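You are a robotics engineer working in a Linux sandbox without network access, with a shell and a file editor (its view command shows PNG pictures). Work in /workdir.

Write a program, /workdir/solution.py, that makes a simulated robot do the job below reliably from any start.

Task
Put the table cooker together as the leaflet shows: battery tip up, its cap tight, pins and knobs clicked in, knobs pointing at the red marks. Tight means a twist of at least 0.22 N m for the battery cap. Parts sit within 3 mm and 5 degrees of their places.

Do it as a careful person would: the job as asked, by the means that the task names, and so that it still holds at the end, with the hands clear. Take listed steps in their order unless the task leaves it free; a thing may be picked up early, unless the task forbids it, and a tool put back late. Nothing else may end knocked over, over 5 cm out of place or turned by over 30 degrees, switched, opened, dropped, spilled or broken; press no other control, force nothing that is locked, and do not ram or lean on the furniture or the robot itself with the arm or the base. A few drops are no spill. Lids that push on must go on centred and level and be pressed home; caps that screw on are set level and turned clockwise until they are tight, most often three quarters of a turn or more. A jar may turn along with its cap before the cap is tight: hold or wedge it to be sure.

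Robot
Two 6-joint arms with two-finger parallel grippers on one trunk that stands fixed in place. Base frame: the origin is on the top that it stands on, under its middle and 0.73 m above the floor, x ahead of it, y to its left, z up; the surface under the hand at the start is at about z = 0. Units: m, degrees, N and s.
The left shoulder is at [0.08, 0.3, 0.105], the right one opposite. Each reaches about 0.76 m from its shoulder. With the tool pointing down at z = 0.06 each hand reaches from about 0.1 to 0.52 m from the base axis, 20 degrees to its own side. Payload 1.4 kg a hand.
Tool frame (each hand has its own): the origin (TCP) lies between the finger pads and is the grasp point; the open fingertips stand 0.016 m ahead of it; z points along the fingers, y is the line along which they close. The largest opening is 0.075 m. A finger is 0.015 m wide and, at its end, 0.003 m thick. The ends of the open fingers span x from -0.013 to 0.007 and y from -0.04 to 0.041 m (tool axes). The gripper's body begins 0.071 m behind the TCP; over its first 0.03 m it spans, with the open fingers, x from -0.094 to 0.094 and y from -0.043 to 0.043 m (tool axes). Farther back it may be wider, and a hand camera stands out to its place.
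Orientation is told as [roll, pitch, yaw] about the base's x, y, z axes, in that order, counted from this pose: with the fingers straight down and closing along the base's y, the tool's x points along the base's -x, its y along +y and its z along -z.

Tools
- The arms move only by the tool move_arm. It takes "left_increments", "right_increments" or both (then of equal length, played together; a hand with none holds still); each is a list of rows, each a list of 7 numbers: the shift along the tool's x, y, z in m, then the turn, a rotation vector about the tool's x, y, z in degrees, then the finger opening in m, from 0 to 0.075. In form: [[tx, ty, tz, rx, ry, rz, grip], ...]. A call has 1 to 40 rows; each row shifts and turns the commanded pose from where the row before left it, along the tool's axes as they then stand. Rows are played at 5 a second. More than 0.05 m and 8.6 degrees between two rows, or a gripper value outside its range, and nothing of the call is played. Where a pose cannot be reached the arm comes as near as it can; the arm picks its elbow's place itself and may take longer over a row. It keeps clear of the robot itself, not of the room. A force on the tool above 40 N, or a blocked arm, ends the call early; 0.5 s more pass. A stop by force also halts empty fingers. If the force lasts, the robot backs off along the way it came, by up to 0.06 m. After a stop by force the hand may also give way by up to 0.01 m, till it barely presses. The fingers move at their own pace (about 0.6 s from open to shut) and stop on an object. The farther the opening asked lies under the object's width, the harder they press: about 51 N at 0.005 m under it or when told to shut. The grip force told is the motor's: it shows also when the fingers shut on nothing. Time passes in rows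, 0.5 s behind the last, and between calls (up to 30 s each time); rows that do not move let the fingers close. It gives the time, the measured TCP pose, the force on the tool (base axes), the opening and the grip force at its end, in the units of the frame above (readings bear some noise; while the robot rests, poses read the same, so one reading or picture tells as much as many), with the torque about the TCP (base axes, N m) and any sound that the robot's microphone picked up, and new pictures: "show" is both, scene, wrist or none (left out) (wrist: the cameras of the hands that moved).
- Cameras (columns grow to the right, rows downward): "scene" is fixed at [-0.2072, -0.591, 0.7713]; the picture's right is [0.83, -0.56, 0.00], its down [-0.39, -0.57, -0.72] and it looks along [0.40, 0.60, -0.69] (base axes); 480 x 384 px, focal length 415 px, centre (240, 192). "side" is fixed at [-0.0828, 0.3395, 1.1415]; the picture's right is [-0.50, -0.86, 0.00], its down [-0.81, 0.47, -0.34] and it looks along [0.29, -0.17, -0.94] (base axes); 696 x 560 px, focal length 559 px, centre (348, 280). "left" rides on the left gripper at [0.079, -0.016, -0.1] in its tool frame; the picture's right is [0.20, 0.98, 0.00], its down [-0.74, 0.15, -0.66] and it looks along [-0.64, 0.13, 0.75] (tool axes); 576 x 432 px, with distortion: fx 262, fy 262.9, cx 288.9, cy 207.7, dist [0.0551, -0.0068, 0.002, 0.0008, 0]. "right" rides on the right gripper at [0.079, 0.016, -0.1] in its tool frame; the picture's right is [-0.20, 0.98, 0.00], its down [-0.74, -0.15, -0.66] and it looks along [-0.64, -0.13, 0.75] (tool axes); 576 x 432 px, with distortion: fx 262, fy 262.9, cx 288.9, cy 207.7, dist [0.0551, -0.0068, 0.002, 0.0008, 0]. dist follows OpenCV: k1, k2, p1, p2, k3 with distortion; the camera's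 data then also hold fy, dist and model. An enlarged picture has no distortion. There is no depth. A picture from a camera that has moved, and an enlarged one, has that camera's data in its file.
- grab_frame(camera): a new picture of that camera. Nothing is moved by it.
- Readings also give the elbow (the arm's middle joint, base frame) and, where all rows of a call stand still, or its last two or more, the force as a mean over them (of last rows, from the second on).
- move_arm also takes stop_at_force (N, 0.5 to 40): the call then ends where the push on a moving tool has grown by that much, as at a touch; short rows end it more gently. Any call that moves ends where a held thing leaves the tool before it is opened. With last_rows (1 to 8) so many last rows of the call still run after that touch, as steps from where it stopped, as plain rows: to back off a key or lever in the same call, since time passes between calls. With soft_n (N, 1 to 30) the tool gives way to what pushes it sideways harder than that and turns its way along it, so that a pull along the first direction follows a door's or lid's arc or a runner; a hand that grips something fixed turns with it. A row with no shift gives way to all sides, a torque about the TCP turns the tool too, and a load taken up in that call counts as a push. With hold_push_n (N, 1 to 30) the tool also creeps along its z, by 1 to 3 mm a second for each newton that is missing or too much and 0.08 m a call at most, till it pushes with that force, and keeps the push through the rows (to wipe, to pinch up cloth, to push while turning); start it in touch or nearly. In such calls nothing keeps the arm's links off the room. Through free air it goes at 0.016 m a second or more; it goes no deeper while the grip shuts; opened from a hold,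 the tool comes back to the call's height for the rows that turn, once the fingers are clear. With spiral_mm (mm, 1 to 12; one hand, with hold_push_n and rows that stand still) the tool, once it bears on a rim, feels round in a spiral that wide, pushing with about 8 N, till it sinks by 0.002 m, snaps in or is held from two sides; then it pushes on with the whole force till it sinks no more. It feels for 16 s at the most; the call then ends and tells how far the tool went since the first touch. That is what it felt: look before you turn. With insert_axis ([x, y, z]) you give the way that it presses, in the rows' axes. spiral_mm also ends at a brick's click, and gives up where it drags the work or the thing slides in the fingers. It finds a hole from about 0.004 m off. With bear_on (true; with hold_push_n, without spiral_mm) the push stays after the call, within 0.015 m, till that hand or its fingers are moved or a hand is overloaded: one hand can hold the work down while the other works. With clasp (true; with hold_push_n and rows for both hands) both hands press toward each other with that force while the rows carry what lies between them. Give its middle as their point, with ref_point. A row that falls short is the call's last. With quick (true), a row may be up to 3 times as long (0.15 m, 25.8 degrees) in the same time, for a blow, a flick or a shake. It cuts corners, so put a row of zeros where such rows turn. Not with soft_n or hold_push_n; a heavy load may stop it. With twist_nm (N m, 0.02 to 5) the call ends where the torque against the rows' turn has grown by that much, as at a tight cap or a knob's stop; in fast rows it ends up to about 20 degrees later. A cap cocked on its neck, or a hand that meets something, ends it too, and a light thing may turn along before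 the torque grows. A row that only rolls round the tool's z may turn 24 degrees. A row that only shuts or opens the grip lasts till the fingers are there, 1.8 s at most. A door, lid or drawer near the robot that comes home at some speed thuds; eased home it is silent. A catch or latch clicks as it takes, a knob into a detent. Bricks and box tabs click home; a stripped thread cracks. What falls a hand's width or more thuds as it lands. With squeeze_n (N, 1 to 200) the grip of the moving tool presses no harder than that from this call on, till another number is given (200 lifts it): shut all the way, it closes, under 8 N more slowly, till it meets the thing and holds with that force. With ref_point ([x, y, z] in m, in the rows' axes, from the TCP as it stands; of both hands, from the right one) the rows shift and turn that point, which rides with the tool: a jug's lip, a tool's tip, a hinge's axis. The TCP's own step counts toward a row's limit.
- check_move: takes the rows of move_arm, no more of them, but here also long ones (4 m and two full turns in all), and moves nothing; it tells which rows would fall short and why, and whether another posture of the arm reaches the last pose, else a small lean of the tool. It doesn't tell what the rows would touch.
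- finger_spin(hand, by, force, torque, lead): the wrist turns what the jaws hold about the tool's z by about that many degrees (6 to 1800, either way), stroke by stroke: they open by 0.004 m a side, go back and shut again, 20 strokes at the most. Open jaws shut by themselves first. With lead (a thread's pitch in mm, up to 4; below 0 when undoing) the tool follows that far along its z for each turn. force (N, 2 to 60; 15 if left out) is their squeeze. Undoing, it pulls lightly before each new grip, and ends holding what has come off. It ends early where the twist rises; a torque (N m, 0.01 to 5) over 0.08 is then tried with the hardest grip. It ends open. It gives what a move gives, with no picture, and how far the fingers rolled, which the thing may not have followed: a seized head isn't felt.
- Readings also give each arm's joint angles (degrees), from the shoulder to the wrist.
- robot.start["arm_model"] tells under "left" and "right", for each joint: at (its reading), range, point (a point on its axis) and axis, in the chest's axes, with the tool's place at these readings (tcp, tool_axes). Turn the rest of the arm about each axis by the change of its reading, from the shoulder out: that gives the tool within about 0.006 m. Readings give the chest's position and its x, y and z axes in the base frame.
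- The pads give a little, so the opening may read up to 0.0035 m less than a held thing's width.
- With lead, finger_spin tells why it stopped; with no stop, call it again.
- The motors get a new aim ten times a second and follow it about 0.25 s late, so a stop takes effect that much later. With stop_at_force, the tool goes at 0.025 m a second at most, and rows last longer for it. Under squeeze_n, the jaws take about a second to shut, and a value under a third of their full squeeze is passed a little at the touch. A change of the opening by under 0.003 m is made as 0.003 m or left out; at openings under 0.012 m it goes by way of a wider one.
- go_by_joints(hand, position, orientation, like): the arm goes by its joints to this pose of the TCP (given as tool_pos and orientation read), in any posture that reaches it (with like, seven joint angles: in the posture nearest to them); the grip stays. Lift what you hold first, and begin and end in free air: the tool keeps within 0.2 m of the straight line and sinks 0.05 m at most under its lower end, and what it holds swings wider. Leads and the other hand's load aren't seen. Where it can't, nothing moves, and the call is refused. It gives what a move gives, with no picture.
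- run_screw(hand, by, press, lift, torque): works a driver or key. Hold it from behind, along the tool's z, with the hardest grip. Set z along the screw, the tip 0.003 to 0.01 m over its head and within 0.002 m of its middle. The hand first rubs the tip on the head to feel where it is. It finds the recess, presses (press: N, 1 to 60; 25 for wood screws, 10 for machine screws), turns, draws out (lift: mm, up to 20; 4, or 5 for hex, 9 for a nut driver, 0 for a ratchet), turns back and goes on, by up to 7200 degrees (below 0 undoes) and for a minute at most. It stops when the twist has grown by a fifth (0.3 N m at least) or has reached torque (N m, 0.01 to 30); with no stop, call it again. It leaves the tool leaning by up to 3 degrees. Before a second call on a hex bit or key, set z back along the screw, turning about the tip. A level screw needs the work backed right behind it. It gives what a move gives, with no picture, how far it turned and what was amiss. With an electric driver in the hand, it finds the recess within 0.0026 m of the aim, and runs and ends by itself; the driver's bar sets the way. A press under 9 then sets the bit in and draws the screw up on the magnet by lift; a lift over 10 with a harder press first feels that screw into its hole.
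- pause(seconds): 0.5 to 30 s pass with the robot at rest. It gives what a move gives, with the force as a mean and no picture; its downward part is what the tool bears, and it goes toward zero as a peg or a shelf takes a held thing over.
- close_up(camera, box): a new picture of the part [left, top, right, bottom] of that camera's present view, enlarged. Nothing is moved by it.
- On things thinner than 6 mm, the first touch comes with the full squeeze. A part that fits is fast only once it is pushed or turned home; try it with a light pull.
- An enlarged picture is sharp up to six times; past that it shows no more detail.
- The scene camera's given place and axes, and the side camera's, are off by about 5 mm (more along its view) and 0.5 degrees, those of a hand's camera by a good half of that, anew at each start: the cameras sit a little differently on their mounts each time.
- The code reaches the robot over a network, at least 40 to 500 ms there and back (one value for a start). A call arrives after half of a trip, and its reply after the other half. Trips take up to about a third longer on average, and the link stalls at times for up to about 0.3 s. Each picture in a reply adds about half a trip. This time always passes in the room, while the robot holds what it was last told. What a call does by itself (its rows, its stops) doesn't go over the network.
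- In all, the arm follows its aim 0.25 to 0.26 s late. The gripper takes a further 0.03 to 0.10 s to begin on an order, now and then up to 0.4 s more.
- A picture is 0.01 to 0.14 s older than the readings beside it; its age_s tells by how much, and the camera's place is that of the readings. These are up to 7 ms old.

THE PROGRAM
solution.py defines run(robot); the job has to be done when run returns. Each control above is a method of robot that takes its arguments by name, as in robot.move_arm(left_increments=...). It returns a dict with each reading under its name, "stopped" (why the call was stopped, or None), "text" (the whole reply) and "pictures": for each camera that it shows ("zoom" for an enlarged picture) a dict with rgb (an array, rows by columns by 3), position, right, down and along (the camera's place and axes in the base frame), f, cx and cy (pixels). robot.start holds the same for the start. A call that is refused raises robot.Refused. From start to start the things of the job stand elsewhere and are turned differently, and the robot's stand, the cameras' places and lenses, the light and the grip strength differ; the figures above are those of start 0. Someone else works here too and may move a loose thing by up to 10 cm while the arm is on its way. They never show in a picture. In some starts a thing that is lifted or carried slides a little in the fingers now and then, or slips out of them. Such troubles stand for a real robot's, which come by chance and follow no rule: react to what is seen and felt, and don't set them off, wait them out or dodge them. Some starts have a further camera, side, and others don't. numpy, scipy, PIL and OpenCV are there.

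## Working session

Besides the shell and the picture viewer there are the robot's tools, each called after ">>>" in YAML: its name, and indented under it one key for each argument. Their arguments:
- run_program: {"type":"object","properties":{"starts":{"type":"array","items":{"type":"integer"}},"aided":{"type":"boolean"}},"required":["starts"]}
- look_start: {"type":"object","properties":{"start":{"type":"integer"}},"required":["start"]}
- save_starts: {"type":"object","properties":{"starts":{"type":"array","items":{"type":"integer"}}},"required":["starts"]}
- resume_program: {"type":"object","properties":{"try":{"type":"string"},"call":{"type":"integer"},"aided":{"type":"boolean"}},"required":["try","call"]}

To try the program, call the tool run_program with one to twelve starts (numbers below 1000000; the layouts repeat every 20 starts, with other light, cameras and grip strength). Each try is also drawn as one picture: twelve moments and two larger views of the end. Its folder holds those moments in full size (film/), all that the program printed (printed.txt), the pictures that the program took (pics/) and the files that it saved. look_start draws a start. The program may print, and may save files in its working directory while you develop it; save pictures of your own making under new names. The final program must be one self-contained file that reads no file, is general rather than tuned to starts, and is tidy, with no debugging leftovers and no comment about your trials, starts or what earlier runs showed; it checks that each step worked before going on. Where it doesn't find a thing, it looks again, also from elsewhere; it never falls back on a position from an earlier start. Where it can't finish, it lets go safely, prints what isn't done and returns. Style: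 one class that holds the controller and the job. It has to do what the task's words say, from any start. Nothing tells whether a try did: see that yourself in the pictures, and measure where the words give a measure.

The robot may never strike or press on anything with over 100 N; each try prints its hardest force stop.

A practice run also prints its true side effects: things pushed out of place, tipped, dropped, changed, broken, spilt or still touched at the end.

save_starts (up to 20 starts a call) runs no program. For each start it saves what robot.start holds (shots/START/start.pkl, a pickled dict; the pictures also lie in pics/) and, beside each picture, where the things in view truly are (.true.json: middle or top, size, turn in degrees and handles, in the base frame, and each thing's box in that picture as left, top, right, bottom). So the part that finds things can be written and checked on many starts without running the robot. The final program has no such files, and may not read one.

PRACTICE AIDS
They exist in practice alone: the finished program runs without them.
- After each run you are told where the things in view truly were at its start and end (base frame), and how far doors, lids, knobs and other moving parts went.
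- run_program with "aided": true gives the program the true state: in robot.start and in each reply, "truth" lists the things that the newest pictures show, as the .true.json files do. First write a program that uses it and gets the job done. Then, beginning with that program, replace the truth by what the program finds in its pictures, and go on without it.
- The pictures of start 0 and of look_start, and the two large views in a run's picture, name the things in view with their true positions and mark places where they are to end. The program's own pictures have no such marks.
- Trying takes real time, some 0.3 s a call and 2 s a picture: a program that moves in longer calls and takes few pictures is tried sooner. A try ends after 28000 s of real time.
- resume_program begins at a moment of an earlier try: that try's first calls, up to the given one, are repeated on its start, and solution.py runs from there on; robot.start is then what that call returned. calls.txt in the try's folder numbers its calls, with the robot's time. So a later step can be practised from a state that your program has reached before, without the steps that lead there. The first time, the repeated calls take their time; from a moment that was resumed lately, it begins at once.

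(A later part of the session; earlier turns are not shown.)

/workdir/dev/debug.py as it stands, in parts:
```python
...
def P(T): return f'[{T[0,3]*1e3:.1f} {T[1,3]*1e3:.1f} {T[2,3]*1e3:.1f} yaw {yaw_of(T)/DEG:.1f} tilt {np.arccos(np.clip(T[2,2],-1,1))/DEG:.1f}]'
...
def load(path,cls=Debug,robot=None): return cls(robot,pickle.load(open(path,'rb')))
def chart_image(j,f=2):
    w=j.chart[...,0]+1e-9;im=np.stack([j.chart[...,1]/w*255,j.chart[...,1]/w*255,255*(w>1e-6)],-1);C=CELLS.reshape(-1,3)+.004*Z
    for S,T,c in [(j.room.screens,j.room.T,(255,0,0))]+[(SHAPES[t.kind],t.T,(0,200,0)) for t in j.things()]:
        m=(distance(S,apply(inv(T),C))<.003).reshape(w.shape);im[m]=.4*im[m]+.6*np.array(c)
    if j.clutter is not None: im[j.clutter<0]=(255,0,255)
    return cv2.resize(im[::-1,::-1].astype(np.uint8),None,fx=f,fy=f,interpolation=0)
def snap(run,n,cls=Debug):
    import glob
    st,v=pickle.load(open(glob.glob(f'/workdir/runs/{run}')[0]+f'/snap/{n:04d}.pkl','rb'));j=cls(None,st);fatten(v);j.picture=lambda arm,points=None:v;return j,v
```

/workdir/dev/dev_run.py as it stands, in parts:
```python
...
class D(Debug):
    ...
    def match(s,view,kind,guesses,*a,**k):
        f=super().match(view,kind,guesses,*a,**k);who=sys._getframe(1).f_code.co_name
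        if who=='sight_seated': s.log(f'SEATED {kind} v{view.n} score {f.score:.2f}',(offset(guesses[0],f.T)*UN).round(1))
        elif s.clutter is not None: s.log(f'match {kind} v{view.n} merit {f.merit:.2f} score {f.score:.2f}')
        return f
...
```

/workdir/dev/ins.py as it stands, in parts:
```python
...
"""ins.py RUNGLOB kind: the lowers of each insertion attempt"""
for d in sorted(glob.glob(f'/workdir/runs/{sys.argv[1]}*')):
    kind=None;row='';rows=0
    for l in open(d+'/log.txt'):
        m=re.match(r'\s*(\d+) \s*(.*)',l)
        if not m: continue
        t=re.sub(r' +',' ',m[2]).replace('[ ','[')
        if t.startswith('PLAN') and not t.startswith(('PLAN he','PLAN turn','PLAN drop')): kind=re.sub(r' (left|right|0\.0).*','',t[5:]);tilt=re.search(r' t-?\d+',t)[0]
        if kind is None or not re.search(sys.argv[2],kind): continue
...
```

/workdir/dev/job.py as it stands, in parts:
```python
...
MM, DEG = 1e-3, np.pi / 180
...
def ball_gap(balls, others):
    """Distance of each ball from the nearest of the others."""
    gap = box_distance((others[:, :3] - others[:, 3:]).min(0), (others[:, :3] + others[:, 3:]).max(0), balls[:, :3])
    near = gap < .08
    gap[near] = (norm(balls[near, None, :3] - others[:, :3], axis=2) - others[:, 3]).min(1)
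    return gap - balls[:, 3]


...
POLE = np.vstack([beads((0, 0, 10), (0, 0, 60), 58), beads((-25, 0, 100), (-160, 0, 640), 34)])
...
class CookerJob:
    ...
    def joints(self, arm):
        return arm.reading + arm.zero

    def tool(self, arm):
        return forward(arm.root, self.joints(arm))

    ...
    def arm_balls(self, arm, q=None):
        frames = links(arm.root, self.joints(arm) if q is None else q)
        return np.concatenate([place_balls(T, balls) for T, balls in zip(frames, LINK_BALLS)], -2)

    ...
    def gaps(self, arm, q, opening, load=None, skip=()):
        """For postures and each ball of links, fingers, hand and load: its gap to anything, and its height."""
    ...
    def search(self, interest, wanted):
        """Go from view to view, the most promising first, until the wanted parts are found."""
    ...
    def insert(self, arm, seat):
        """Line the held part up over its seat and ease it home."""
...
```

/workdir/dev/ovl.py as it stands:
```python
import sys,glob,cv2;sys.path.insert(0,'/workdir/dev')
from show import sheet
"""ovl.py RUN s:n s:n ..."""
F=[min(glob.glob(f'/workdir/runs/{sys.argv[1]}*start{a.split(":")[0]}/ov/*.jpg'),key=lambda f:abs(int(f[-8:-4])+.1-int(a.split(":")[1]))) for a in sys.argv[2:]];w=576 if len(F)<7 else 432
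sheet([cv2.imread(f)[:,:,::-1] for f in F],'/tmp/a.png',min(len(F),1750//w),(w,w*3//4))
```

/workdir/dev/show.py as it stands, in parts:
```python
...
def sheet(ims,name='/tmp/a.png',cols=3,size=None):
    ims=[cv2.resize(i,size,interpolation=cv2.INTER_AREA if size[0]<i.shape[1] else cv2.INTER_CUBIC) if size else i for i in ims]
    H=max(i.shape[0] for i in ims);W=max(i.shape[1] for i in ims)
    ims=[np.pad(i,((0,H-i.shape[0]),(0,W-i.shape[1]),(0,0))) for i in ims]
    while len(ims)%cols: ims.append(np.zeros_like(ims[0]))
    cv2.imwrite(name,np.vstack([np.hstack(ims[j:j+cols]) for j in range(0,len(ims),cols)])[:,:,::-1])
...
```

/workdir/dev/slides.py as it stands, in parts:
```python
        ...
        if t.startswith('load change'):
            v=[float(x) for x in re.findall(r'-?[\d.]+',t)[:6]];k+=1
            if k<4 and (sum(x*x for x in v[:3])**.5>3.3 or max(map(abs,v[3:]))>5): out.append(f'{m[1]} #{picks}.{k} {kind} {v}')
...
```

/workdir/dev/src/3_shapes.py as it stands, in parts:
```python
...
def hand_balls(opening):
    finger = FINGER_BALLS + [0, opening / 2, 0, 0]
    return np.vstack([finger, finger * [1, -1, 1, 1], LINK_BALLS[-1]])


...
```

```bash
cd /workdir/dev; cat src/5_colour.py; grep -n "^def \|^[A-Z_]* =" src/2_solids.py src/1_base.py | cut -c1-150; sed -n 38,62p src/6_class.py; sed -n 76,200p src/7_survey.py | grep -n "def "
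```

```text
COLOURS = ('wood', 'light', 'dark', 'brass', 'copper', 'red', 'blue', 'brown')


def shades(view):
    """Brightness, redness and blueness of each pixel."""
    tones = np.log(cv2.GaussianBlur(view.rgb.astype(np.float32), (0, 0), 1) + 4)
    return np.stack([tones.mean(2), tones[..., 0] - tones[..., 1], tones[..., 2] - tones[..., 1]], -1)


def wood_shade(views):
    """The shade of the table top as one camera shows it."""
    S = np.vstack([shades(view)[::4, ::4].reshape(-1, 3) for view in views])
    return np.median(S[(S[:, 0] > 3.8) & (abs(S[:, 1] - .3) < .18) & (abs(S[:, 2] + .5) < .28)], 0)


def colours(view):
    """For each pixel its index in COLOURS, judged against the table top."""
    if view.labels is None:
        bright, red, blue = np.moveaxis(shades(view) - view.wood, -1, 0)
        warm = red + .55 * blue
        wood = ((abs(blue) < .12) & (abs(warm) < .06) & (bright > -.8)).astype(np.float32)
        window = (int(.35 * view.f[0]) | 1,) * 2
        bright = bright - cv2.blur(bright * wood, window) / (cv2.blur(wood, window) + .003)
        view.labels = np.select(
            [(warm > .3) & (blue > -.6 * warm + .2), (warm > .15) & (red > .22), (blue < -.3) & (warm < -.1),
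             blue > .6, (bright < -.35) & (blue > .14), blue > .16, warm > .055],
            [5, 4, 3, 6, 2, 1, 7]).astype(np.uint8)
    return view.labels


def colour_at(view, pixels):
    u, v = np.moveaxis(np.clip(pixels, 0, view.size - 1).astype(int), -1, 0)
    return colours(view)[v, u]


def corners(solids, T):
    return apply(T, list(product(*zip(*bounds(solids)))))


def likeness(view, solids, T, scenery=()):
    """How well the picture's colours match solids at T, from 0 to 1."""
    frame = project(view, apply(inv(view.T), corners(solids, T)))
    low, high = np.maximum(frame.min(0) - 3, 0), np.minimum(frame.max(0) + 3, view.size)
    if (high - low).min() < 4:
        return 0
    pixels = np.stack(np.meshgrid(*np.linspace(low, high, 44).T), -1).reshape(-1, 2)
    eye, ends = view.T[:3, 3], apply(view.T, 2 * unproject(view, pixels))
    hits = [cast(S, apply(inv(U), eye), (ends - eye) @ U[:3, :3]) for S, U in [(solids, T), *scenery]]
    depths, which = np.array([t for t, _ in hits]), hits[0][1]
    wanted = np.array([COLOURS.index(s.colour) if s.colour else -1 for s in solids] + [-1])[which]
    own, bare = (wanted >= 0) & (depths.argmin(0) == 0), depths.min(0) == 1
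    if own.sum() < 20:
        return 0
    found = colour_at(view, pixels)
    spill = (found[bare] == np.bincount(wanted[own]).argmax()).sum()
    return (found == wanted)[own].sum() / (own.sum() + spill)


def blobs(view, mask):
    """Middle, least and greatest width of each patch of the mask that has wood around it."""
    mask = cv2.morphologyEx(mask.astype(np.uint8), cv2.MORPH_OPEN, np.ones((2, 2)))
    found = []
    for contour in cv2.findContours(cv2.dilate(mask, np.ones((3, 3))), cv2.RETR_CCOMP, cv2.CHAIN_APPROX_NONE)[0]:
        pixels = contour[:, 0] + .5
        if -cv2.contourArea(contour, True) < 35:
            continue
        outward = pixels - pixels.mean(0)
        around = pixels + 4 * outward / (norm(outward, axis=1)[:, None] + 1e-9)
        bare = ((colour_at(view, around) == 0) & inside(view, around)).mean()
        (x, y), sides, _ = cv2.minAreaRect((on_level(view, pixels, 8 * MM)[:, :2] / MM).astype(np.float32))
        centre, sides = np.array([x, y, 8]) * MM, np.sort(sides) * MM
        away = norm(centre - view.T[:3, 3])
        if bare > .2 and away < min(.6, 1.7 * view.T[2, 3]):
            found.append(Record(centre=centre, width=sides[0] - 1.5 * away / view.f[0], length=sides[1], bare=bare))
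    return found


def grid(xs, ys, step, z=0):
    x, y = np.meshgrid(np.arange(*xs, step), np.arange(*ys, step), indexing='ij')
    return np.stack([x, y, np.full_like(x, z)], -1)


def spot_large(view, solids, count=4):
    """Likely poses of a big flat-topped thing, from its top's outline and colour."""
    step, top = 4 * MM, solids[0]
    pixels = project(view, apply(inv(view.T), cells := grid((-.1, .75), (-.3, .85), step, top.high[2])))
    shown = inside(view, pixels, 2).astype(np.float32)
    tones = cv2.GaussianBlur(sample(smoothed(view, .7), pixels), (0, 0), 1.2)
    gx, gy = cv2.Sobel(tones, -1, 0, 1) / 8, cv2.Sobel(tones, -1, 1, 0) / 8
    xx, yy, xy = (gx * gx).sum(2), (gy * gy).sum(2), (gx * gy).sum(2)
    fields = [shown * g / (xx + yy + .02 ** 2) for g in (xx - yy, 2 * xy)]
    fields.append(shown * (colour_at(view, pixels) == COLOURS.index(top.colour)))
    middle = (top.low + top.high) / 2 * [1, 1, 0]
    points, tangents, _ = outline(solids, middle + 9 * Z + MM * X, step / 2)
    fill = grid(*np.c_[top.low, top.high][:2], step).reshape(-1, 3)
    r, found = int(norm(top.high - middle) / step) + 3, []
    for R in turn(2, np.arange(-180, 180, 4) * DEG):
        a, b = apply(R, tangents)[:, :2].T
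        scores = 0
        for field, where, value in zip(fields, (points, points, fill), (b * b - a * a, -2 * a * b, .5)):
            kernel = np.zeros((2 * r + 1,) * 2, np.float32)
            np.add.at(kernel, tuple((apply(R, where - middle)[:, :2] / step + r + .5).astype(int).T),
                      value / len(where))
            scores = scores + cv2.filter2D(field, -1, kernel, borderType=cv2.BORDER_CONSTANT)
        best = np.unravel_index(scores.argmax(), scores.shape)
        found.append((scores[best], shift(*cells[best][:2]) @ R @ pose(p=-middle)))
    chosen = []
    for _, T in sorted(found, key=lambda f: -f[0]):
        if all(norm(offset(U, T) * [30, 30, 30, 0, 0, 4]) > 1 for U in chosen):
            chosen.append(T)
    return chosen[:count]


def ball_gap(balls, others):
    """Distance of each ball from the nearest of the others."""
    gap = box_distance((others[:, :3] - others[:, 3:]).min(0), (others[:, :3] + others[:, 3:]).max(0), balls[:, :3])
    near = gap < .08
    gap[near] = (norm(balls[near, None, :3] - others[:, :3], axis=2) - others[:, 3]).min(1)
    return gap - balls[:, 3]


def clear_of_balls(balls, points, eye):
    """Which points no ball hides from the eye."""
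    rays, centres = points - eye, balls[:, :3] - eye
    length, along = (rays * rays).sum(1)[:, None], rays @ centres.T
    t = np.clip(along / length, 0, 1)
    return ((centres * centres).sum(1) - 2 * t * along + t * t * length > balls[:, 3] ** 2).all(1)


src/2_solids.py:3:def turned(profile, colour, at=(0, 0), smooth=()):
src/2_solids.py:11:def tube(inner, outer, bottom, top, chamfer=0, inner_chamfer=0, foot_chamfer=0):
src/2_solids.py:18:def block(points, colour=None, creases=True):
src/2_solids.py:32:def keep_edges(solid, which):
src/2_solids.py:36:def joined(first, second):
src/2_solids.py:44:def patch(corners, z, colour=None):
src/2_solids.py:51:def box(xs, ys, zs, chamfer=0):
src/2_solids.py:57:def slab(xs, ys, zs, radius, bevel):
src/2_solids.py:66:def plate(polygon, half_thickness, chamfer):
src/2_solids.py:77:def moved(solids, T):
src/2_solids.py:92:def bounds(solids):
src/2_solids.py:96:def box_distance(low, high, points):
src/2_solids.py:100:def distance(solids, points):
src/2_solids.py:122:def cast(solids, origins, rays, near=0.):
src/2_solids.py:145:def profile_hits(V, origins, rays):
src/2_solids.py:165:def in_sight(scenery, points, eye):
src/2_solids.py:175:def outline(solids, eye, step):
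src/1_base.py:27:def pose(R=np.eye(3), p=(0, 0, 0)):
src/1_base.py:34:def shift(x=0, y=0, z=0):
src/1_base.py:38:def turn(axis, angle):
src/1_base.py:47:def apply(T, points):
src/1_base.py:52:def nudge(T, step):
src/1_base.py:57:def offset(A, B):
src/1_base.py:63:def swing(a, b):
src/1_base.py:70:def yaw_of(T):
src/1_base.py:74:def upright(T, z=0):
src/1_base.py:78:def raised(tools, height):
src/1_base.py:84:def carry_over(T):
src/1_base.py:90:def spread(shifts, turns, frame=np.eye(4)):
src/1_base.py:99:SHOULDER = {'left': shift(.06, .3, .105), 'right': shift(.06, -.3, .105)}
src/1_base.py:101:WRIST_IN_TOOL = np.array([-.044, 0, -.1663])
src/1_base.py:102:DOWN = turn(1, np.pi)
src/1_base.py:103:JOINT_MIN = np.radians([-148, -88, 2, -88, -88, -118])
src/1_base.py:104:JOINT_MAX = np.radians([148, 118, 175, 88, 88, 118])
src/1_base.py:105:STIFFNESS = np.array([80, 80, 80, 10, 10, 10.])
src/1_base.py:106:OPEN = .075
src/1_base.py:109:def links(root, q):
src/1_base.py:120:def forward(root, q):
src/1_base.py:124:def inverse(root, T):
src/1_base.py:145:def push_lead(root, q, point):
src/1_base.py:151:def shake(sizes):
src/1_base.py:156:def dead_band(q):
    kernel = np.zeros((11, width + 12), np.float32)
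    kernel[:3, 6:-6], kernel[3:, 6:-6], kernel[3:, :6], kernel[3:, -6:] = -1, 3 / 8, -3 / 8, -3 / 8
    match = cv2.filter2D(paper - .5, -1, kernel, anchor=(6, 3), borderType=cv2.BORDER_CONSTANT)
    behind = abs(cells[..., 1] + LEAFLET_WIDTH / 2 - (inv(corner) @ cooker)[1, 3]) < .15
    row, column = np.unravel_index((match * behind).argmax(), match.shape)
    foot, side = cells[row, column, :2] - 2.5 * MM
    far = cells[0, np.argmax(np.cumsum(paper[min(row + 2, len(paper) - 1):, :column + 1].mean(0) - .75)), 1]
    return [leaflet_shape(foot, (side, side + LEAFLET_WIDTH)), leaflet_shape(foot, (-2, far))]


def on_chart(values, points):
    """The values of the cells under the points."""
    index = ((points - CELLS[0, 0])[:, :2] / (5 * MM)).round().astype(int)
    return values[tuple(np.clip(index, 0, np.array(values.shape) - 1).T)]


def without(things, others):
    return [thing for thing in things if not any(thing is other for other in others)]


def read_joints(reply, side):
    R = Rotation.from_euler('xyz', reply[side + '_orientation'], degrees=True).as_matrix()
    return inverse(SHOULDER[side], pose(R, reply[side + '_tool_pos']) @ DOWN)[0]


21:    def wide_view(self, arm):
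29:    def sight_fingers(self, arm, view):
37:    def sight_cooker(self, arm, view):
56:    def solve_calibration(self, seen):
62:        def geometry(arm, zero, mount, home_error, lean):
68:        def unpack(x):
73:        def stacked(sights, slack):
81:        def misfit(x):
100:    def prepare(self):
```

```bash
cd /workdir/dev; ls ../runs/023_start106 ../runs/023_start106/film | head -40; python lg.py 023_start106 | cut -c1-600; python lg.py 023_start111 | cut -c1-3000;  python ovl.py 023 106:166 106:170 118:615 118:620 118:634 118:657 103:509 103:530 103:539 103:651 111:532 111:566
```

```text
../runs/023_start106:
calls.txt
ck_survey.pkl
film
film.png
log.txt
ov
pics
printed.txt
snap
solution.py

../runs/023_start106/film:
00_0s.png
01_51s.png
02_97s.png
03_161s.png
04_237s.png
05_350s.png
06_441s.png
07_619s.png
08_863s.png
09_1071s.png
10_1256s.png
11_1417s.png
70 > search arr(200, 304) list19  | 144 *drip pan left F c0.9 t-29 | 160 STOPPED stopped in row 11 (left hand): the held thing left the tool | 160 ! put: ('the left arm was held up: stopped in row 11 (left hand): the held thing left the tool') | 163 > search_cooker drip pan  | 167 > search arr(200, 304) (drip pan)  | 326 > search_cooker drip pan  | 330 > search arr(200, 304) (drip pan)  | 491 > search_cooker drip pan  | 495 > search arr(200, 304) (drip pan)  | 661 ! advance: LookupError('the drip pan is nowhere to be seen') | 
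78 > search arr(200, 304) list19  | 151 *drip pan right F c0.2 t27 | 184 chk v184 0.77 [0.8 3.7 2.5 -2.8 0.7 0. ] | 184 *copper pin left f c4.1 t120 | 211 *copper pin left F c3.9 t-45 | 241 < feel_round 0.005539 | 260 < feel_round 0.004802 | 265 {'snap'} | 271 ok | 271 *white pin left f c1.6 t100 | 298 *white pin right F c4.4 t-45 | 330 < feel_round 0.007542 | 347 < feel_round 0.007978 | 366 {'snap'} | 372 ok | 372 *burner head left F c1.3 t0 | 404 < feel_round 0.02265 | 417 < feel_round 0.02285 | 429 < feel_round 0.02252 | 442 < feel_round 0.02227 | 444 ! insert: ('the burner head does not go in') | 446 *held f c0.0 [140.0 100.0 0.0 yaw -100.0 tilt 0.0] | 459 *burner head left F c0.4 t10 | 489 ok | 489 *flame ring left F c2.7 t-30 | 517 < feel_round 0.0001336 | 523 ok | 523 *crown right F c3.6 t-38 | 532 STOPPED  40 N  | 532 ! approach: ('the right arm was held up:  40 N  | 534 *crown right F c4.1 t30 | 561 ! put: ('the right arm does not reach that far') | 562 *crown left F c1.7 t10 | 575 STOPPED stopped in row 7 (left hand): the held thing left the tool | 575 ! pick: ('the left arm was held up: stopped in row 7 (left hand): the held thing left the tool') | 578 > search_cooker crown  | 578 > search arr(200, 304) (crown)  | 730 > search_cooker crown  | 730 > search arr(200, 304) (crown)  | 882 > search_cooker crown  | 882 > search arr(200, 304) (crown)  | 1042 ! advance: LookupError('the crown is nowhere to be seen') | 
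```

View /tmp/a.png

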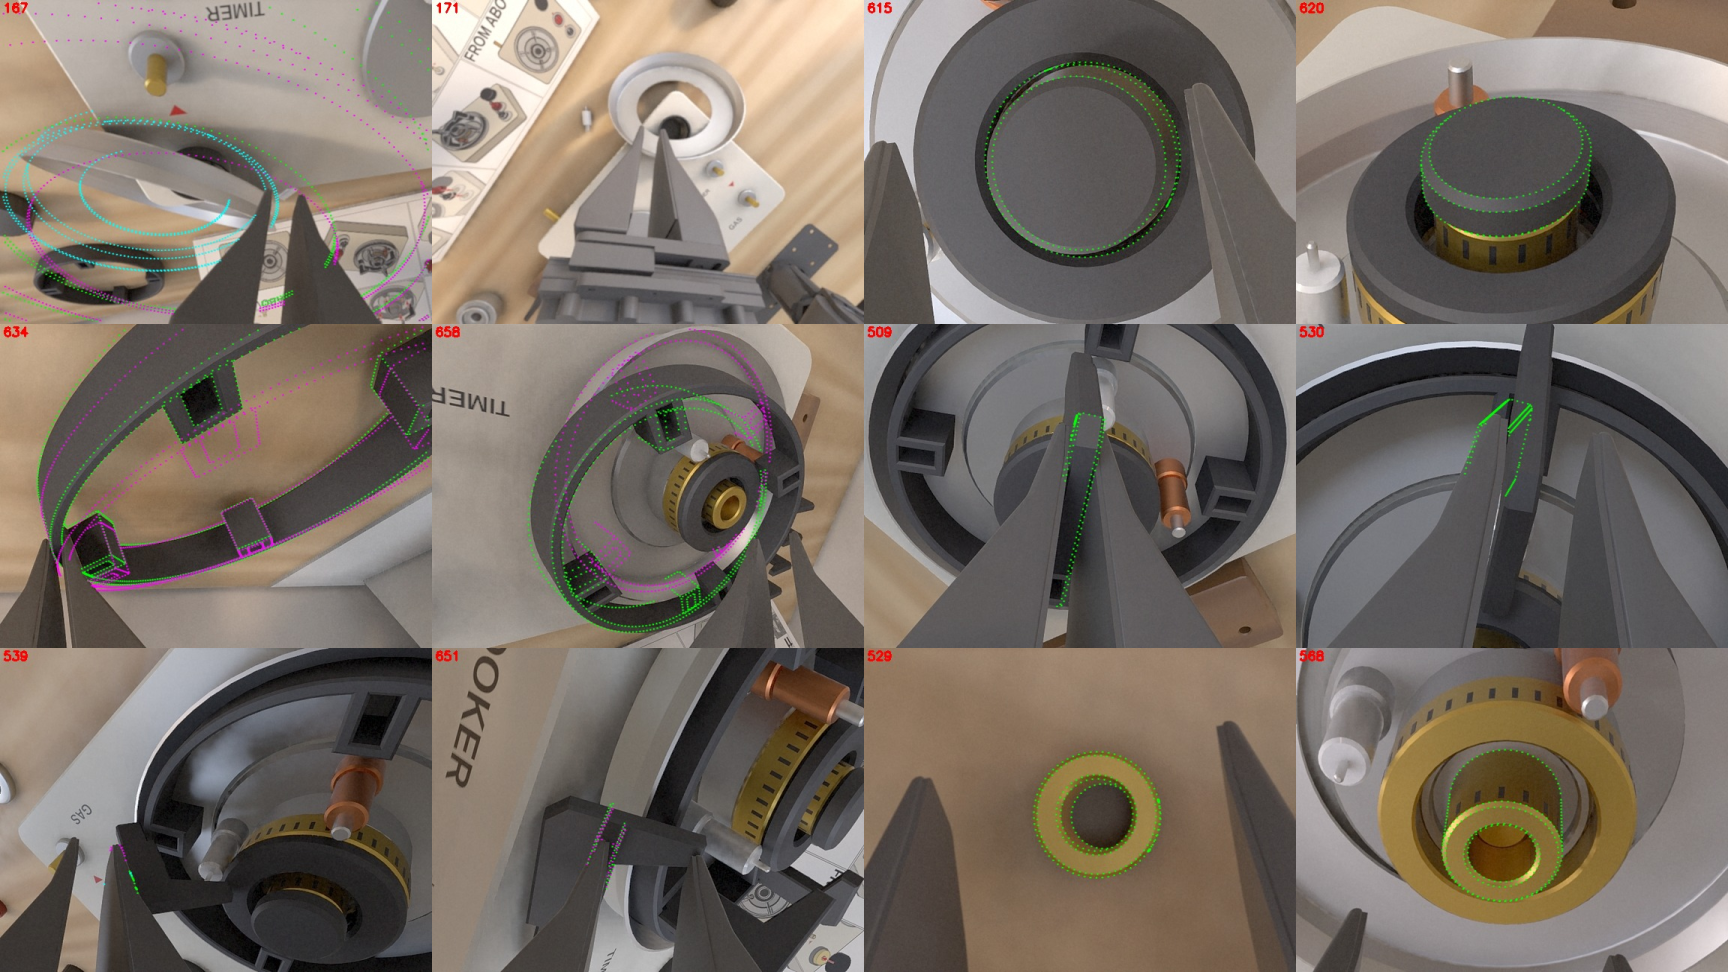

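```bash
cd /workdir/dev; python lg.py 023_start103 498 530 -v | cut -c1-150; echo; python lg.py 023_start118 626 652 -v | cut -c1-150; python ovl.py 023 103:503 103:513 103:517 118:638 118:642 118:647
```

```text
498 settle x1 [0. -0.2 1. 0.3 -0.2 -0.2]
499 settle x1 [-0.6 0.5 0.6 0. -0. 0. ]
500 < sight_seat [466.3 360.8 4.2 yaw -88.6 tilt 0.9]
501 match pot rest v501 merit 0.69 score 0.72
501 < sight_part [466.7 361.3 4.1 yaw -88.4 tilt 0.3]
502 settle x1 [-0.2 -0.2 0.5 0. -0.1 -0. ]
502 < approach [466.7 361.3 4.1 yaw -88.4 tilt 0.3]
503 grip 0.0 5.6 59.6
505 match pot rest v505 merit 0.60 score 0.62
505 match pot rest v505 merit 0.60 score 0.63
505 load change [-2.2 -0. -0.9 -0.4 2.1 -0.3] vs plan (tool) [1.9 -0. 1.6] opening 5.6
505 < pick True
509 match pot rest v509 merit 0.45 score 0.55
509 match pot rest v509 merit 0.53 score 0.68
509 load change [18.2 3.6 5.8 5.8 -27.9 -2. ] vs plan (tool) [-16. 3.5 -5.1] opening 5.6
509 * held final=True c1.3 [245.7 124.1 64.0 yaw 48.8 tilt 0.0]
513 match pot rest v513 merit 0.49 score 0.62
513 match pot rest v513 merit 0.52 score 0.64
513 load change [-3.3 1.5 -0.1 1.4 3.8 2.1] vs plan (tool) [-13.3 5.2 -3.5] opening 5.6
514 < sight_seat [243.0 125.0 63.1 yaw 48.9 tilt 0.7]
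515 lower 34.0 -> 34.1 [0.2 2.1 34.1 0.3 -0.2 -0.1] F [-3.4, 0.2, -2.5]
517 settle x2 [-1.5 0.6 0.7 0.1 0.4 -0. ]
518 match pot rest v518 merit 0.47 score 0.59
518 match pot rest v518 merit 0.54 score 0.67
518 load change [2.1 -1.5 -12.9 -1.8 -1.7 0. ] vs plan (tool) [-21.1 5.1 7.1] opening 5.6
519 < sight_seat [242.9 125.0 63.0 yaw 48.8 tilt 0.6]
522 settle x3 [0. 0.1 -0.1 -0. 0.1 -0.1]
523 lower 14.0 -> 13.8 [-0.1 1.3 13.8 0.1 0. 0.1] F [-0.6, 0.2, -1.0]
524 lower 11.8 -> 5.2 [4.4 2.3 5.2 0.8 -1.2 -0.2] F [-1.4, 0.6, -1.2]
525 lower -1.0 -> -0.1 [1.7 2.1 -0.1 0.3 -0.4 -0.1] F [0.8, 0.9, 2.8]
527 grip 13.0 12.4 0.1
529 < sight_seat [242.1 125.0 63.2 yaw 48.9 tilt 0.9]
530 SEATED pot rest v530 score 0.35 [0.1 -0.6 0.6 5.2 10. -3. ]
530 > look_at [0.25 0.13 0.09] 


626 settle x2 [-0. 0.2 0.3 0.1 0.1 0. ]
627 settle x1 [1.9 0.2 -0.2 0.1 0.3 0.1]
628 match wind guard v628 merit 0.67 score 0.71
628 < sight_part [576.3 -149.1 0.5 yaw 43.0 tilt 0.5]
631 settle x3 [-0.2 0.5 0.9 -0.1 0.1 0. ]
631 < approach [576.3 -149.1 0.5 yaw 43.0 tilt 0.5]
632 grip 0.0 4.3 54.1
634 match wind guard v634 merit 0.38 score 0.48
634 match wind guard v634 merit 0.67 score 0.70
634 load change [-3.1 0.5 -8.2 3. 6.1 -1.1] vs plan (tool) [3.2 -3. 8.3] opening 4.6
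634 < pick True
634 * held final=True c3.6 [340.4 168.8 57.3 yaw 128.3 tilt 0.0]
638 match wind guard v638 merit 0.56 score 0.64
638 match wind guard v638 merit 0.52 score 0.62
638 load change [2.4 1.1 6. -0.1 -5.7 0.5] vs plan (tool) [2. -0.5 2.4] opening 4.1
638 * held final=True c3.7 [340.4 168.8 57.3 yaw 128.3 tilt 0.0]
642 match wind guard v642 merit 0.51 score 0.61
642 match wind guard v642 merit 0.59 score 0.70
642 load change [1.8 1.4 0.8 -2.1 -3. 2.6] vs plan (tool) [3.3 0.5 0.6] opening 3.5
643 < sight_seat [337.8 170.7 58.0 yaw 129.6 tilt 0.6]
644 lower 35.0 -> 25.7 [-31.6 8. 26. 2.4 4.3 -1.9] F [-2.2, -13.3, -5.9]
646 settle x2 [18. 0. 3.4 -0.6 -2.8 1.5]
647 match wind guard v647 merit 0.30 score 0.39
647 match wind guard v647 merit 0.49 score 0.56
647 load change [4. 2.8 8.7 4.8 -9.7 1.1] vs plan (tool) [2.3 2.6 -9.1] opening 3.5
648 < sight_seat [338.0 170.5 58.4 yaw 128.3 tilt 0.5]
651 STOPPED stopped in row 6 (right hand): the held thing left the tool; the commanded pose is now the measured one
651 ! insert: RuntimeError('the right arm was held up: stopped in row 6 (right hand): the held thing left the tool; the commanded pose is now the meas
651 ! put: RuntimeError('the right arm was held up: stopped in row 6 (right hand): the held thing left the tool; the commanded pose is now the measure
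651 ! advance: RuntimeError('the right arm was held up: stopped in row 6 (right hand): the held thing left the tool; the commanded pose is now the mea
651 > recover 
```

View /tmp/a.png

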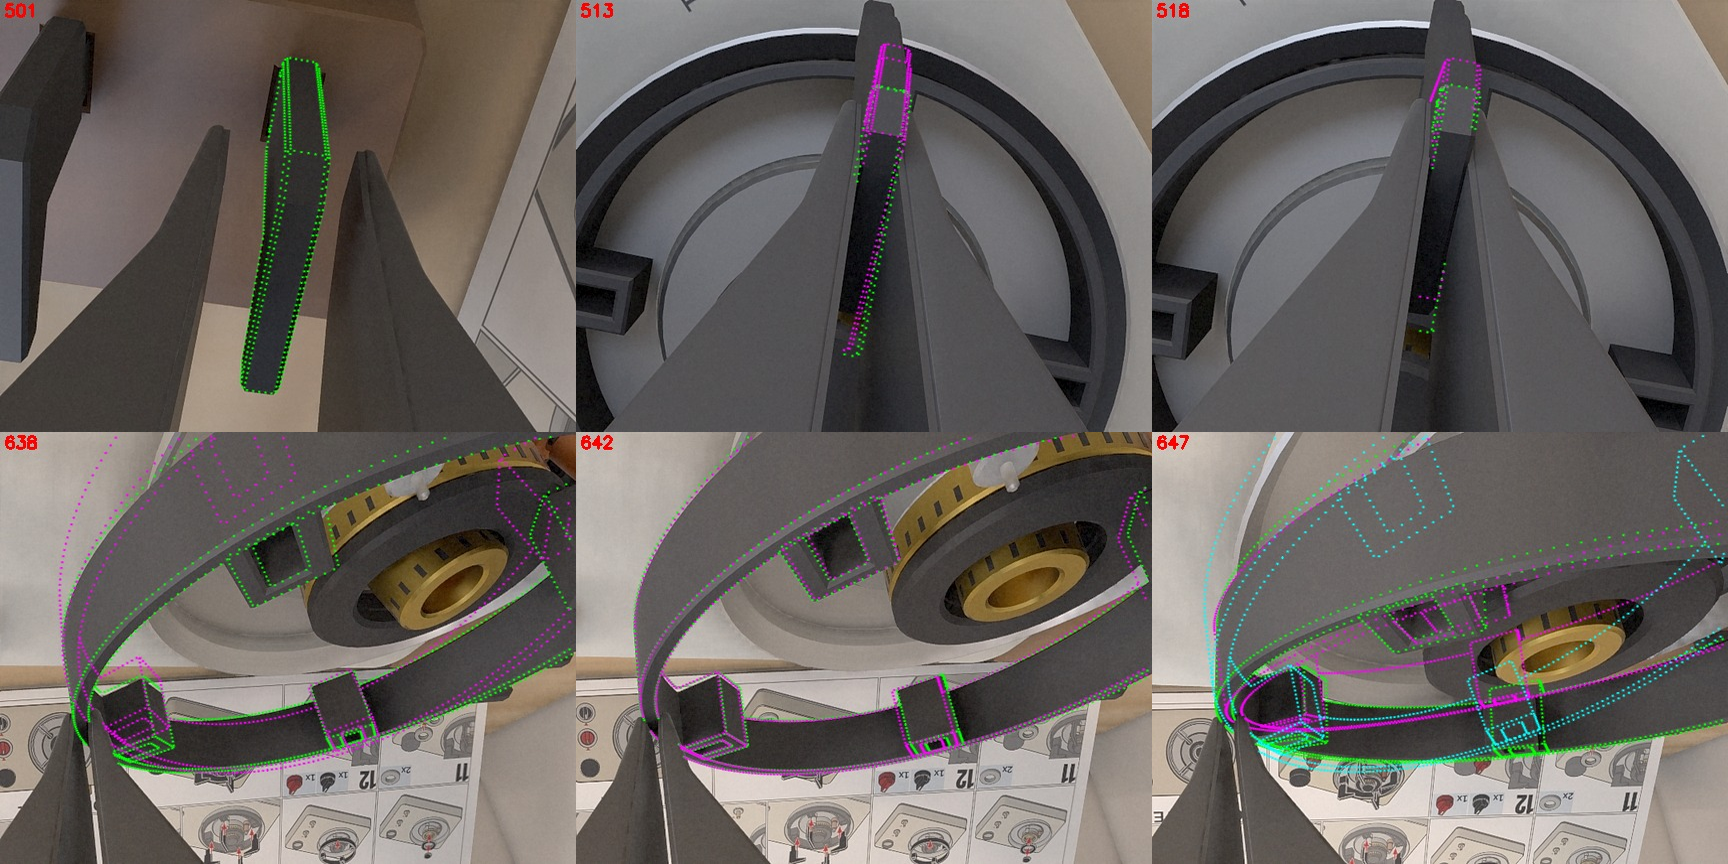

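```bash
cd /workdir/dev; cat > depth.py <<'EOF'
import sys,glob,re,collections
"""depth.py RUNGLOB: hold vs plan (tool x,z) and opening after each pick, per kind"""
R=collections.defaultdict(list)
for d in sorted(glob.glob(f'/workdir/runs/{sys.argv[1]}*')):
    k=9
    for l in open(d+'/log.txt'):
        m=re.match(r'\s*(\d+) \s*(.*)',l)
        if not m: continue
        t=re.sub(r' +',' ',m[2]).replace('[ ','[')
        if t.startswith('PLAN') and not t.startswith(('PLAN he','PLAN turn','PLAN drop')): kind=re.sub(r' (left|right|0\.0).*','',t[5:]).strip();k=0;tilt=re.search(r' t(-?\d+)',t)[1]
        if t.startswith('load change'):
            k+=1
            if k==1:
                v=[float(x) for x in re.findall(r'-?[\d.]+',t)];R[kind].append(f't{tilt}:{v[6]:.0f},{v[8]:.1f}')
for k,v in R.items(): print(k,' '.join(v[:26]))
EOF
python depth.py '02[13]'; grep -n "^ *6[34][0-9]" ../runs/023_start118/calls.txt | cut -c1-130 | head -0; grep -a "^ 6[34][0-9]" ../runs/023_start118/log.txt | grep -a "settle\|lower\|OOR\|REAL" | cut -c1-200
```

```text
drip pan t27:-0,-1.6 t27:-2,0.8 t27:-4,0.2 t27:-3,-0.0 t27:-4,0.1 t27:-4,-3.6 t27:-3,-0.2 t27:-2,-2.6 t-29:-2,-1.8 t27:-0,0.8 t27:-2,-1.4 t27:-4,-0.1 t-29:-2,-2.0 t27:-1,-0.7 t27:-4,0.0 t27:-1,-1.5 t27:-0,-0.1 t27:-2,-0.9
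copper pin t-45:2,1.0 t-45:2,-1.0 t-70:2,2.0 t-40:1,0.2 t90:-1,-0.1 t-45:-0,0.5 t-80:1,1.1 t-45:0,0.1 t70:1,3.8 t-45:0,0.6 t-45:1,0.2 t-80:1,1.1 t120:2,1.5 t-45:1,0.3 t-90:-0,0.6 t-45:-0,0.6 t-45:2,0.4 t-90:-0,0.4 t-45:0,-0.6 t-45:5,3.4 t-70:0,1.9 t-45:0,0.7 t90:-1,-0.3 t-45:1,-0.3
white pin t90:1,0.8 t-45:1,-0.1 t-70:-0,-0.2 t-45:0,-0.7 t120:3,0.8 t-45:-0,1.0 t-100:-2,-0.6 t-45:0,-0.3 t-80:0,1.0 t-45:0,-0.0 t90:1,1.7 t-45:0,0.8 t120:1,1.4 t-45:0,0.0 t100:1,4.1 t-45:0,-0.1 t100:-1,-0.2 t-45:-0,-0.3 t110:-1,-0.8 t-45:-0,0.6 t120:2,0.5 t-45:1,0.3 t-100:-1,0.3 t-45:-0,-0.2
burner head t10:0,0.2 t10:0,1.2 t10:-1,0.4 t10:1,-0.4 t10:2,-0.7 t10:2,-0.5 t-30:0,-0.7 t0:1,-0.1 t10:-1,0.5 t-10:-1,-1.2 t10:0,-0.0 t-20:0,0.4 t10:0,0.0 t10:1,0.3
flame ring t-20:0,-0.7 t10:1,0.8 t0:-0,-0.5 t-30:0,-0.5 t10:1,0.6 t0:-1,-0.4 t0:1,-0.1 t-30:-1,0.0 t-10:0,-0.5 t-10:-0,-1.0 t20:-1,0.3 t0:-0,0.2 t-30:-0,0.2
wind guard t0:-1,1.1 t10:-1,2.3 t30:-0,2.0 t10:-2,1.8 t-30:-4,-0.5 t30:1,3.6 t20:-1,2.0 t30:-0,2.6 t20:0,4.0 t20:-2,2.7 t-20:-2,-0.5 t30:3,8.3 t10:-2,-1.2 t10:-1,3.3
crown t50:1,-1.0 t10:0,-0.3 t-30:-1,-1.4 t-10:0,-0.0 t30:-0,-0.0 t-30:-0,-0.1 t30:-0,-0.5 t30:2,0.0 t10:-0,0.1 t-30:2,-1.5 t-10:-0,-0.8 t10:2,0.5 t-30:-1,-2.9
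ring cover t30:-0,-0.5 t-20:1,-1.0 t10:0,0.3 t10:0,-0.8 t0:1,-0.6 t10:-1,0.3 t10:0,1.0 t10:-2,0.1 t0:0,-0.9 t38:1,-0.2 t10:-1,0.4 t30:0,-0.6 t-38:-1,-0.2
crown cover t-20:2,-3.7 t10:2,-0.7 t-20:-3,0.2 t-10:0,-0.1 t0:-1,0.5 t-10:0,-0.9 t10:-1,3.4 t38:4,1.1 t0:1,0.6 t10:0,0.0 t38:2,1.3 t30:-1,-0.7 t-30:0,0.6 t-30:-2,-0.7 t-20:2,0.2 t-30:0,0.0 t0:-1,0.2 t10:2,-1.0 t0:1,0.2 t10:-2,-0.7
pot rest t20:1,0.2 t0:-1,-0.1 t10:2,-0.0 t20:2,0.9 t0:1,-0.6 t0:1,1.6 t10:2,1.1 t20:4,-0.0 t10:2,1.2 t-10:1,0.3 t0:-1,-3.0 t10:-5,5.5 t0:-1,-1.9 t10:-1,-0.7 t0:1,-0.4 t0:1,-0.7 t20:1,0.7 t0:0,-0.3 t10:0,0.6 t-5:2,1.6 t0:-0,-0.9 t-10:2,1.4 t10:-0,0.8 t0:1,-0.6 t-10:1,0.3 t10:0,0.3
battery t30:2,0.7 t20:-2,-0.8 t30:1,0.6
cap t-20:1,1.0 t-10:-0,-0.8 t-10:0,-0.5 t20:-0,-0.2
collar t-10:-0,-0.1 t0:-1,-0.1 t10:0,0.2 t-20:-0,1.9 t10:1,0.2
black knob t0:-0,-0.0 t-10:1,0.2 t10:-1,-0.1 t-20:0,0.2 t10:0,0.6
red knob t10:0,-0.5 t-20:-0,0.1
 631     settle x3 [-0.2  0.5  0.9 -0.1  0.1  0. ] sag [ 0.09 -0.13 -0.41  0.08 -0.06  0.07]
 644     lower 35.0 -> 25.7 [-31.6   8.   26.    2.4   4.3  -1.9] F [-2.2, -13.3, -5.9]
 646     settle x2 [18.   0.   3.4 -0.6 -2.8  1.5] sag [ 1.   -0.48 -0.07 -1.   -1.    0.3 ]
```

```bash
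cd /workdir/dev; cat > /tmp/g.py <<'EOF'
import sys;sys.path.insert(0,'/workdir/dev')
from debug import *
import os;os.chdir('/tmp')
for n in (634,638,642,647):
    j,v=snap('023_start118',n);a=j.right
    gap,h=j.gaps(a,j.joints(a)[None],a.grip,j.load(a))
    nb=len(hand_balls(0));nl=len(j.load(a))
    print(n,'q',j.joints(a)/DEG,'aim-read',(a.aim-a.reading)/DEG,'hand',gap[0,:nb].min().round(3),'load',gap[0,nb:nb+nl].min().round(3),'links',gap[0,nb+nl:].min().round(3),P(j.tool(a)@a.hold),j.reply['right_contact_force'])
    B=j.arm_balls(a);print('   to other',ball_gap(B,j.arm_balls(j.left)).min(),'pole',ball_gap(B,POLE).min())
EOF
python /tmp/g.py; python lg.py 023_start111 523 534 -v | cut -c1-200;python lg.py 023_start111 556 576 -v | cut -c1-150
```

```text
634 q [ 8.31 44.8  58.94 48.77 -4.07 -8.97] aim-read [-0.1  -1.51 -0.74 -1.41 -1.3   0.68] hand 0.08 load 0.076 links 0.055 [566.9 -153.9 23.0 yaw 133.1 tilt 2.8] [-7.1, -1.4, -5.7]
   to other 0.45189258850717995 pole 0.1936949357819105
638 q [55.11 32.3  62.34 61.01 19.56 37.7 ] aim-read [ 0.84  0.16 -0.05 -4.15 -4.57  1.93] hand 0.046 load -0.003 links 0.042 [349.6 138.5 92.3 yaw 127.3 tilt 6.4] [2.3, -2.5, 0.7]
   to other 0.08922572774024598 pole 0.09884975329202852
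642 q [56.48 34.43 58.8  64.2  23.77 40.03] aim-read [ 1.57  0.64 -0.78 -3.79 -2.79 -0.53] hand 0.047 load -0.003 links 0.046 [351.0 140.3 96.0 yaw 125.3 tilt 4.0] [-2.2, -13.7, -5.3]
   to other 0.07555735614961154 pole 0.09404179008966074
647 q [58.28 38.99 55.21 64.31 26.12 40.79] aim-read [ 1.4  -0.74  0.38 -2.43 -3.62  0.43] hand 0.027 load -0.002 links 0.04 [349.4 156.6 78.3 yaw 128.1 tilt 2.3] [1.2, -2.9, -1.7]
   to other 0.05358178823166853 pole 0.08691769566182024
523 SEATED flame ring v523 score 0.89 [0.7 0.8 -1.4 -1.7 0.3 0. ]
523 < check_seat True
523 > fit_part crown[300.0 -408.0 0.0 yaw -0.0 tilt 0.0] 
523 * crown right final=True c3.6 t-38 [300.0 -408.0 0.0 yaw -150.0 tilt 0.0] -> [314.7 171.7 77.0 yaw -54.9 tilt 0.0]
523 > approach 
529 match crown v529 merit 0.89 score 0.92
529 < sight_part [300.5 -412.3 1.0 yaw -0.0 tilt 0.3]
531 settle x2 [-17.2 -8.9 14.2 2.8 -2.5 2.2]
532 STOPPED  40 N 
532 ! approach: RuntimeError('the right arm was held up:  40 N 
532 ! pick: RuntimeError('the right arm was held up:  40 N 
532 ! advance: RuntimeError('the right arm was held up:  40 N 
532 > recover 
534 * crown right final=True c4.1 t30 [300.0 -408.0 0.0 yaw 10.0 tilt 0.0] -> [314.7 171.7 77.0 yaw 65.1 tilt 0.0]
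534 > approach 

556 < sight_seat [314.0 172.3 77.6 yaw 65.5 tilt 0.6]
557 settle x1 [0.4 0.1 0.9 -0. -0. -0.1]
558 lower 8.0 -> 9.9 [1.5 -0.3 9.8 -0.1 -0.2 0. ] F [3.0, 6.3, 3.3]
559 lower 7.9 -> -0.1 [-1. -1.1 -0.1 -0.1 0.9 -0. ] F [-4.2, -9.7, -5.9]
561 grip 33.0 32.6 0.1
561 ! put: RuntimeError('the right arm does not reach that far')
561 ! advance: RuntimeError('the right arm does not reach that far')
561 > recover 
562 * crown left final=True c1.7 t10 [314.7 171.7 77.0 yaw -24.9 tilt 0.0] -> [314.7 171.7 77.0 yaw -24.9 tilt 0.0]
562 > approach 
568 match crown v568 merit 0.82 score 0.86
568 < sight_part [314.5 170.6 76.2 yaw 65.1 tilt 0.2]
570 settle x2 [1.9 1.8 1.2 -0.5 0.5 -0.1]
571 settle x1 [-0.2 -0.1 0.3 -0.1 0.1 -0. ]
572 match crown v572 merit 0.85 score 0.89
572 < sight_part [314.7 171.3 76.3 yaw 65.1 tilt 0.1]
573 settle x1 [0. 0.3 -0.5 -0.1 0.1 -0. ]
573 < approach [314.7 171.3 76.3 yaw 65.1 tilt 0.1]
574 grip 0.0 24.6 51.1
575 STOPPED stopped in row 7 (left hand): the held thing left the tool; the commanded pose is now the measured one
575 ! pick: RuntimeError('the left arm was held up: stopped in row 7 (left hand): the held thing left the tool; the commanded pose is now the measured
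575 ! advance: RuntimeError('the left arm was held up: stopped in row 7 (left hand): the held thing left the tool; the commanded pose is now the measu
575 > recover 
```

```bash
cd /workdir/dev; cat > /tmp/c.py <<'EOF'
import sys;sys.path.insert(0,'/workdir/dev')
from debug import *
from show import sheet
import os,glob;os.chdir('/tmp')
j=load('/workdir/runs/023_start111/ck_survey.pkl');im=chart_image(j,2)
k,v=snap('023_start111',529);a=k.right
print(k.joints(a)/DEG,P(k.tool(a)));B=k.arm_balls(a)
for x,y,z,r in B:
    if z<.25: cv2.circle(im,(int((0.92-y)/.005*2),int((.86-x)/.005*2)),int(r/.005*2),(0,0,255),1)
f=cv2.imread(sorted(glob.glob('/workdir/runs/023_start111/film/*'))[1])[:,:,::-1]
g=[cv2.imread(p)[:,:,::-1] for p in sorted(glob.glob('/workdir/shots/11/pics/*png'))]
sheet([im,f]+g,'/tmp/a.png',3,(580,430))
EOF
python /tmp/c.py; python - <<'EOF'
import json,glob
for s in range(20):
    T=[]
    for f in glob.glob(f'/workdir/shots/{s}/pics/*.true.json'):
        d=json.load(open(f));T+=d if isinstance(d,list) else d.get('things',[])
    if s==11: print(T[0])
    break
EOF
```

```text
[-58.66  -8.94 138.17  49.28 -37.31  89.99] [296.1 -415.7 80.7 yaw 33.4 tilt 142.3]
```

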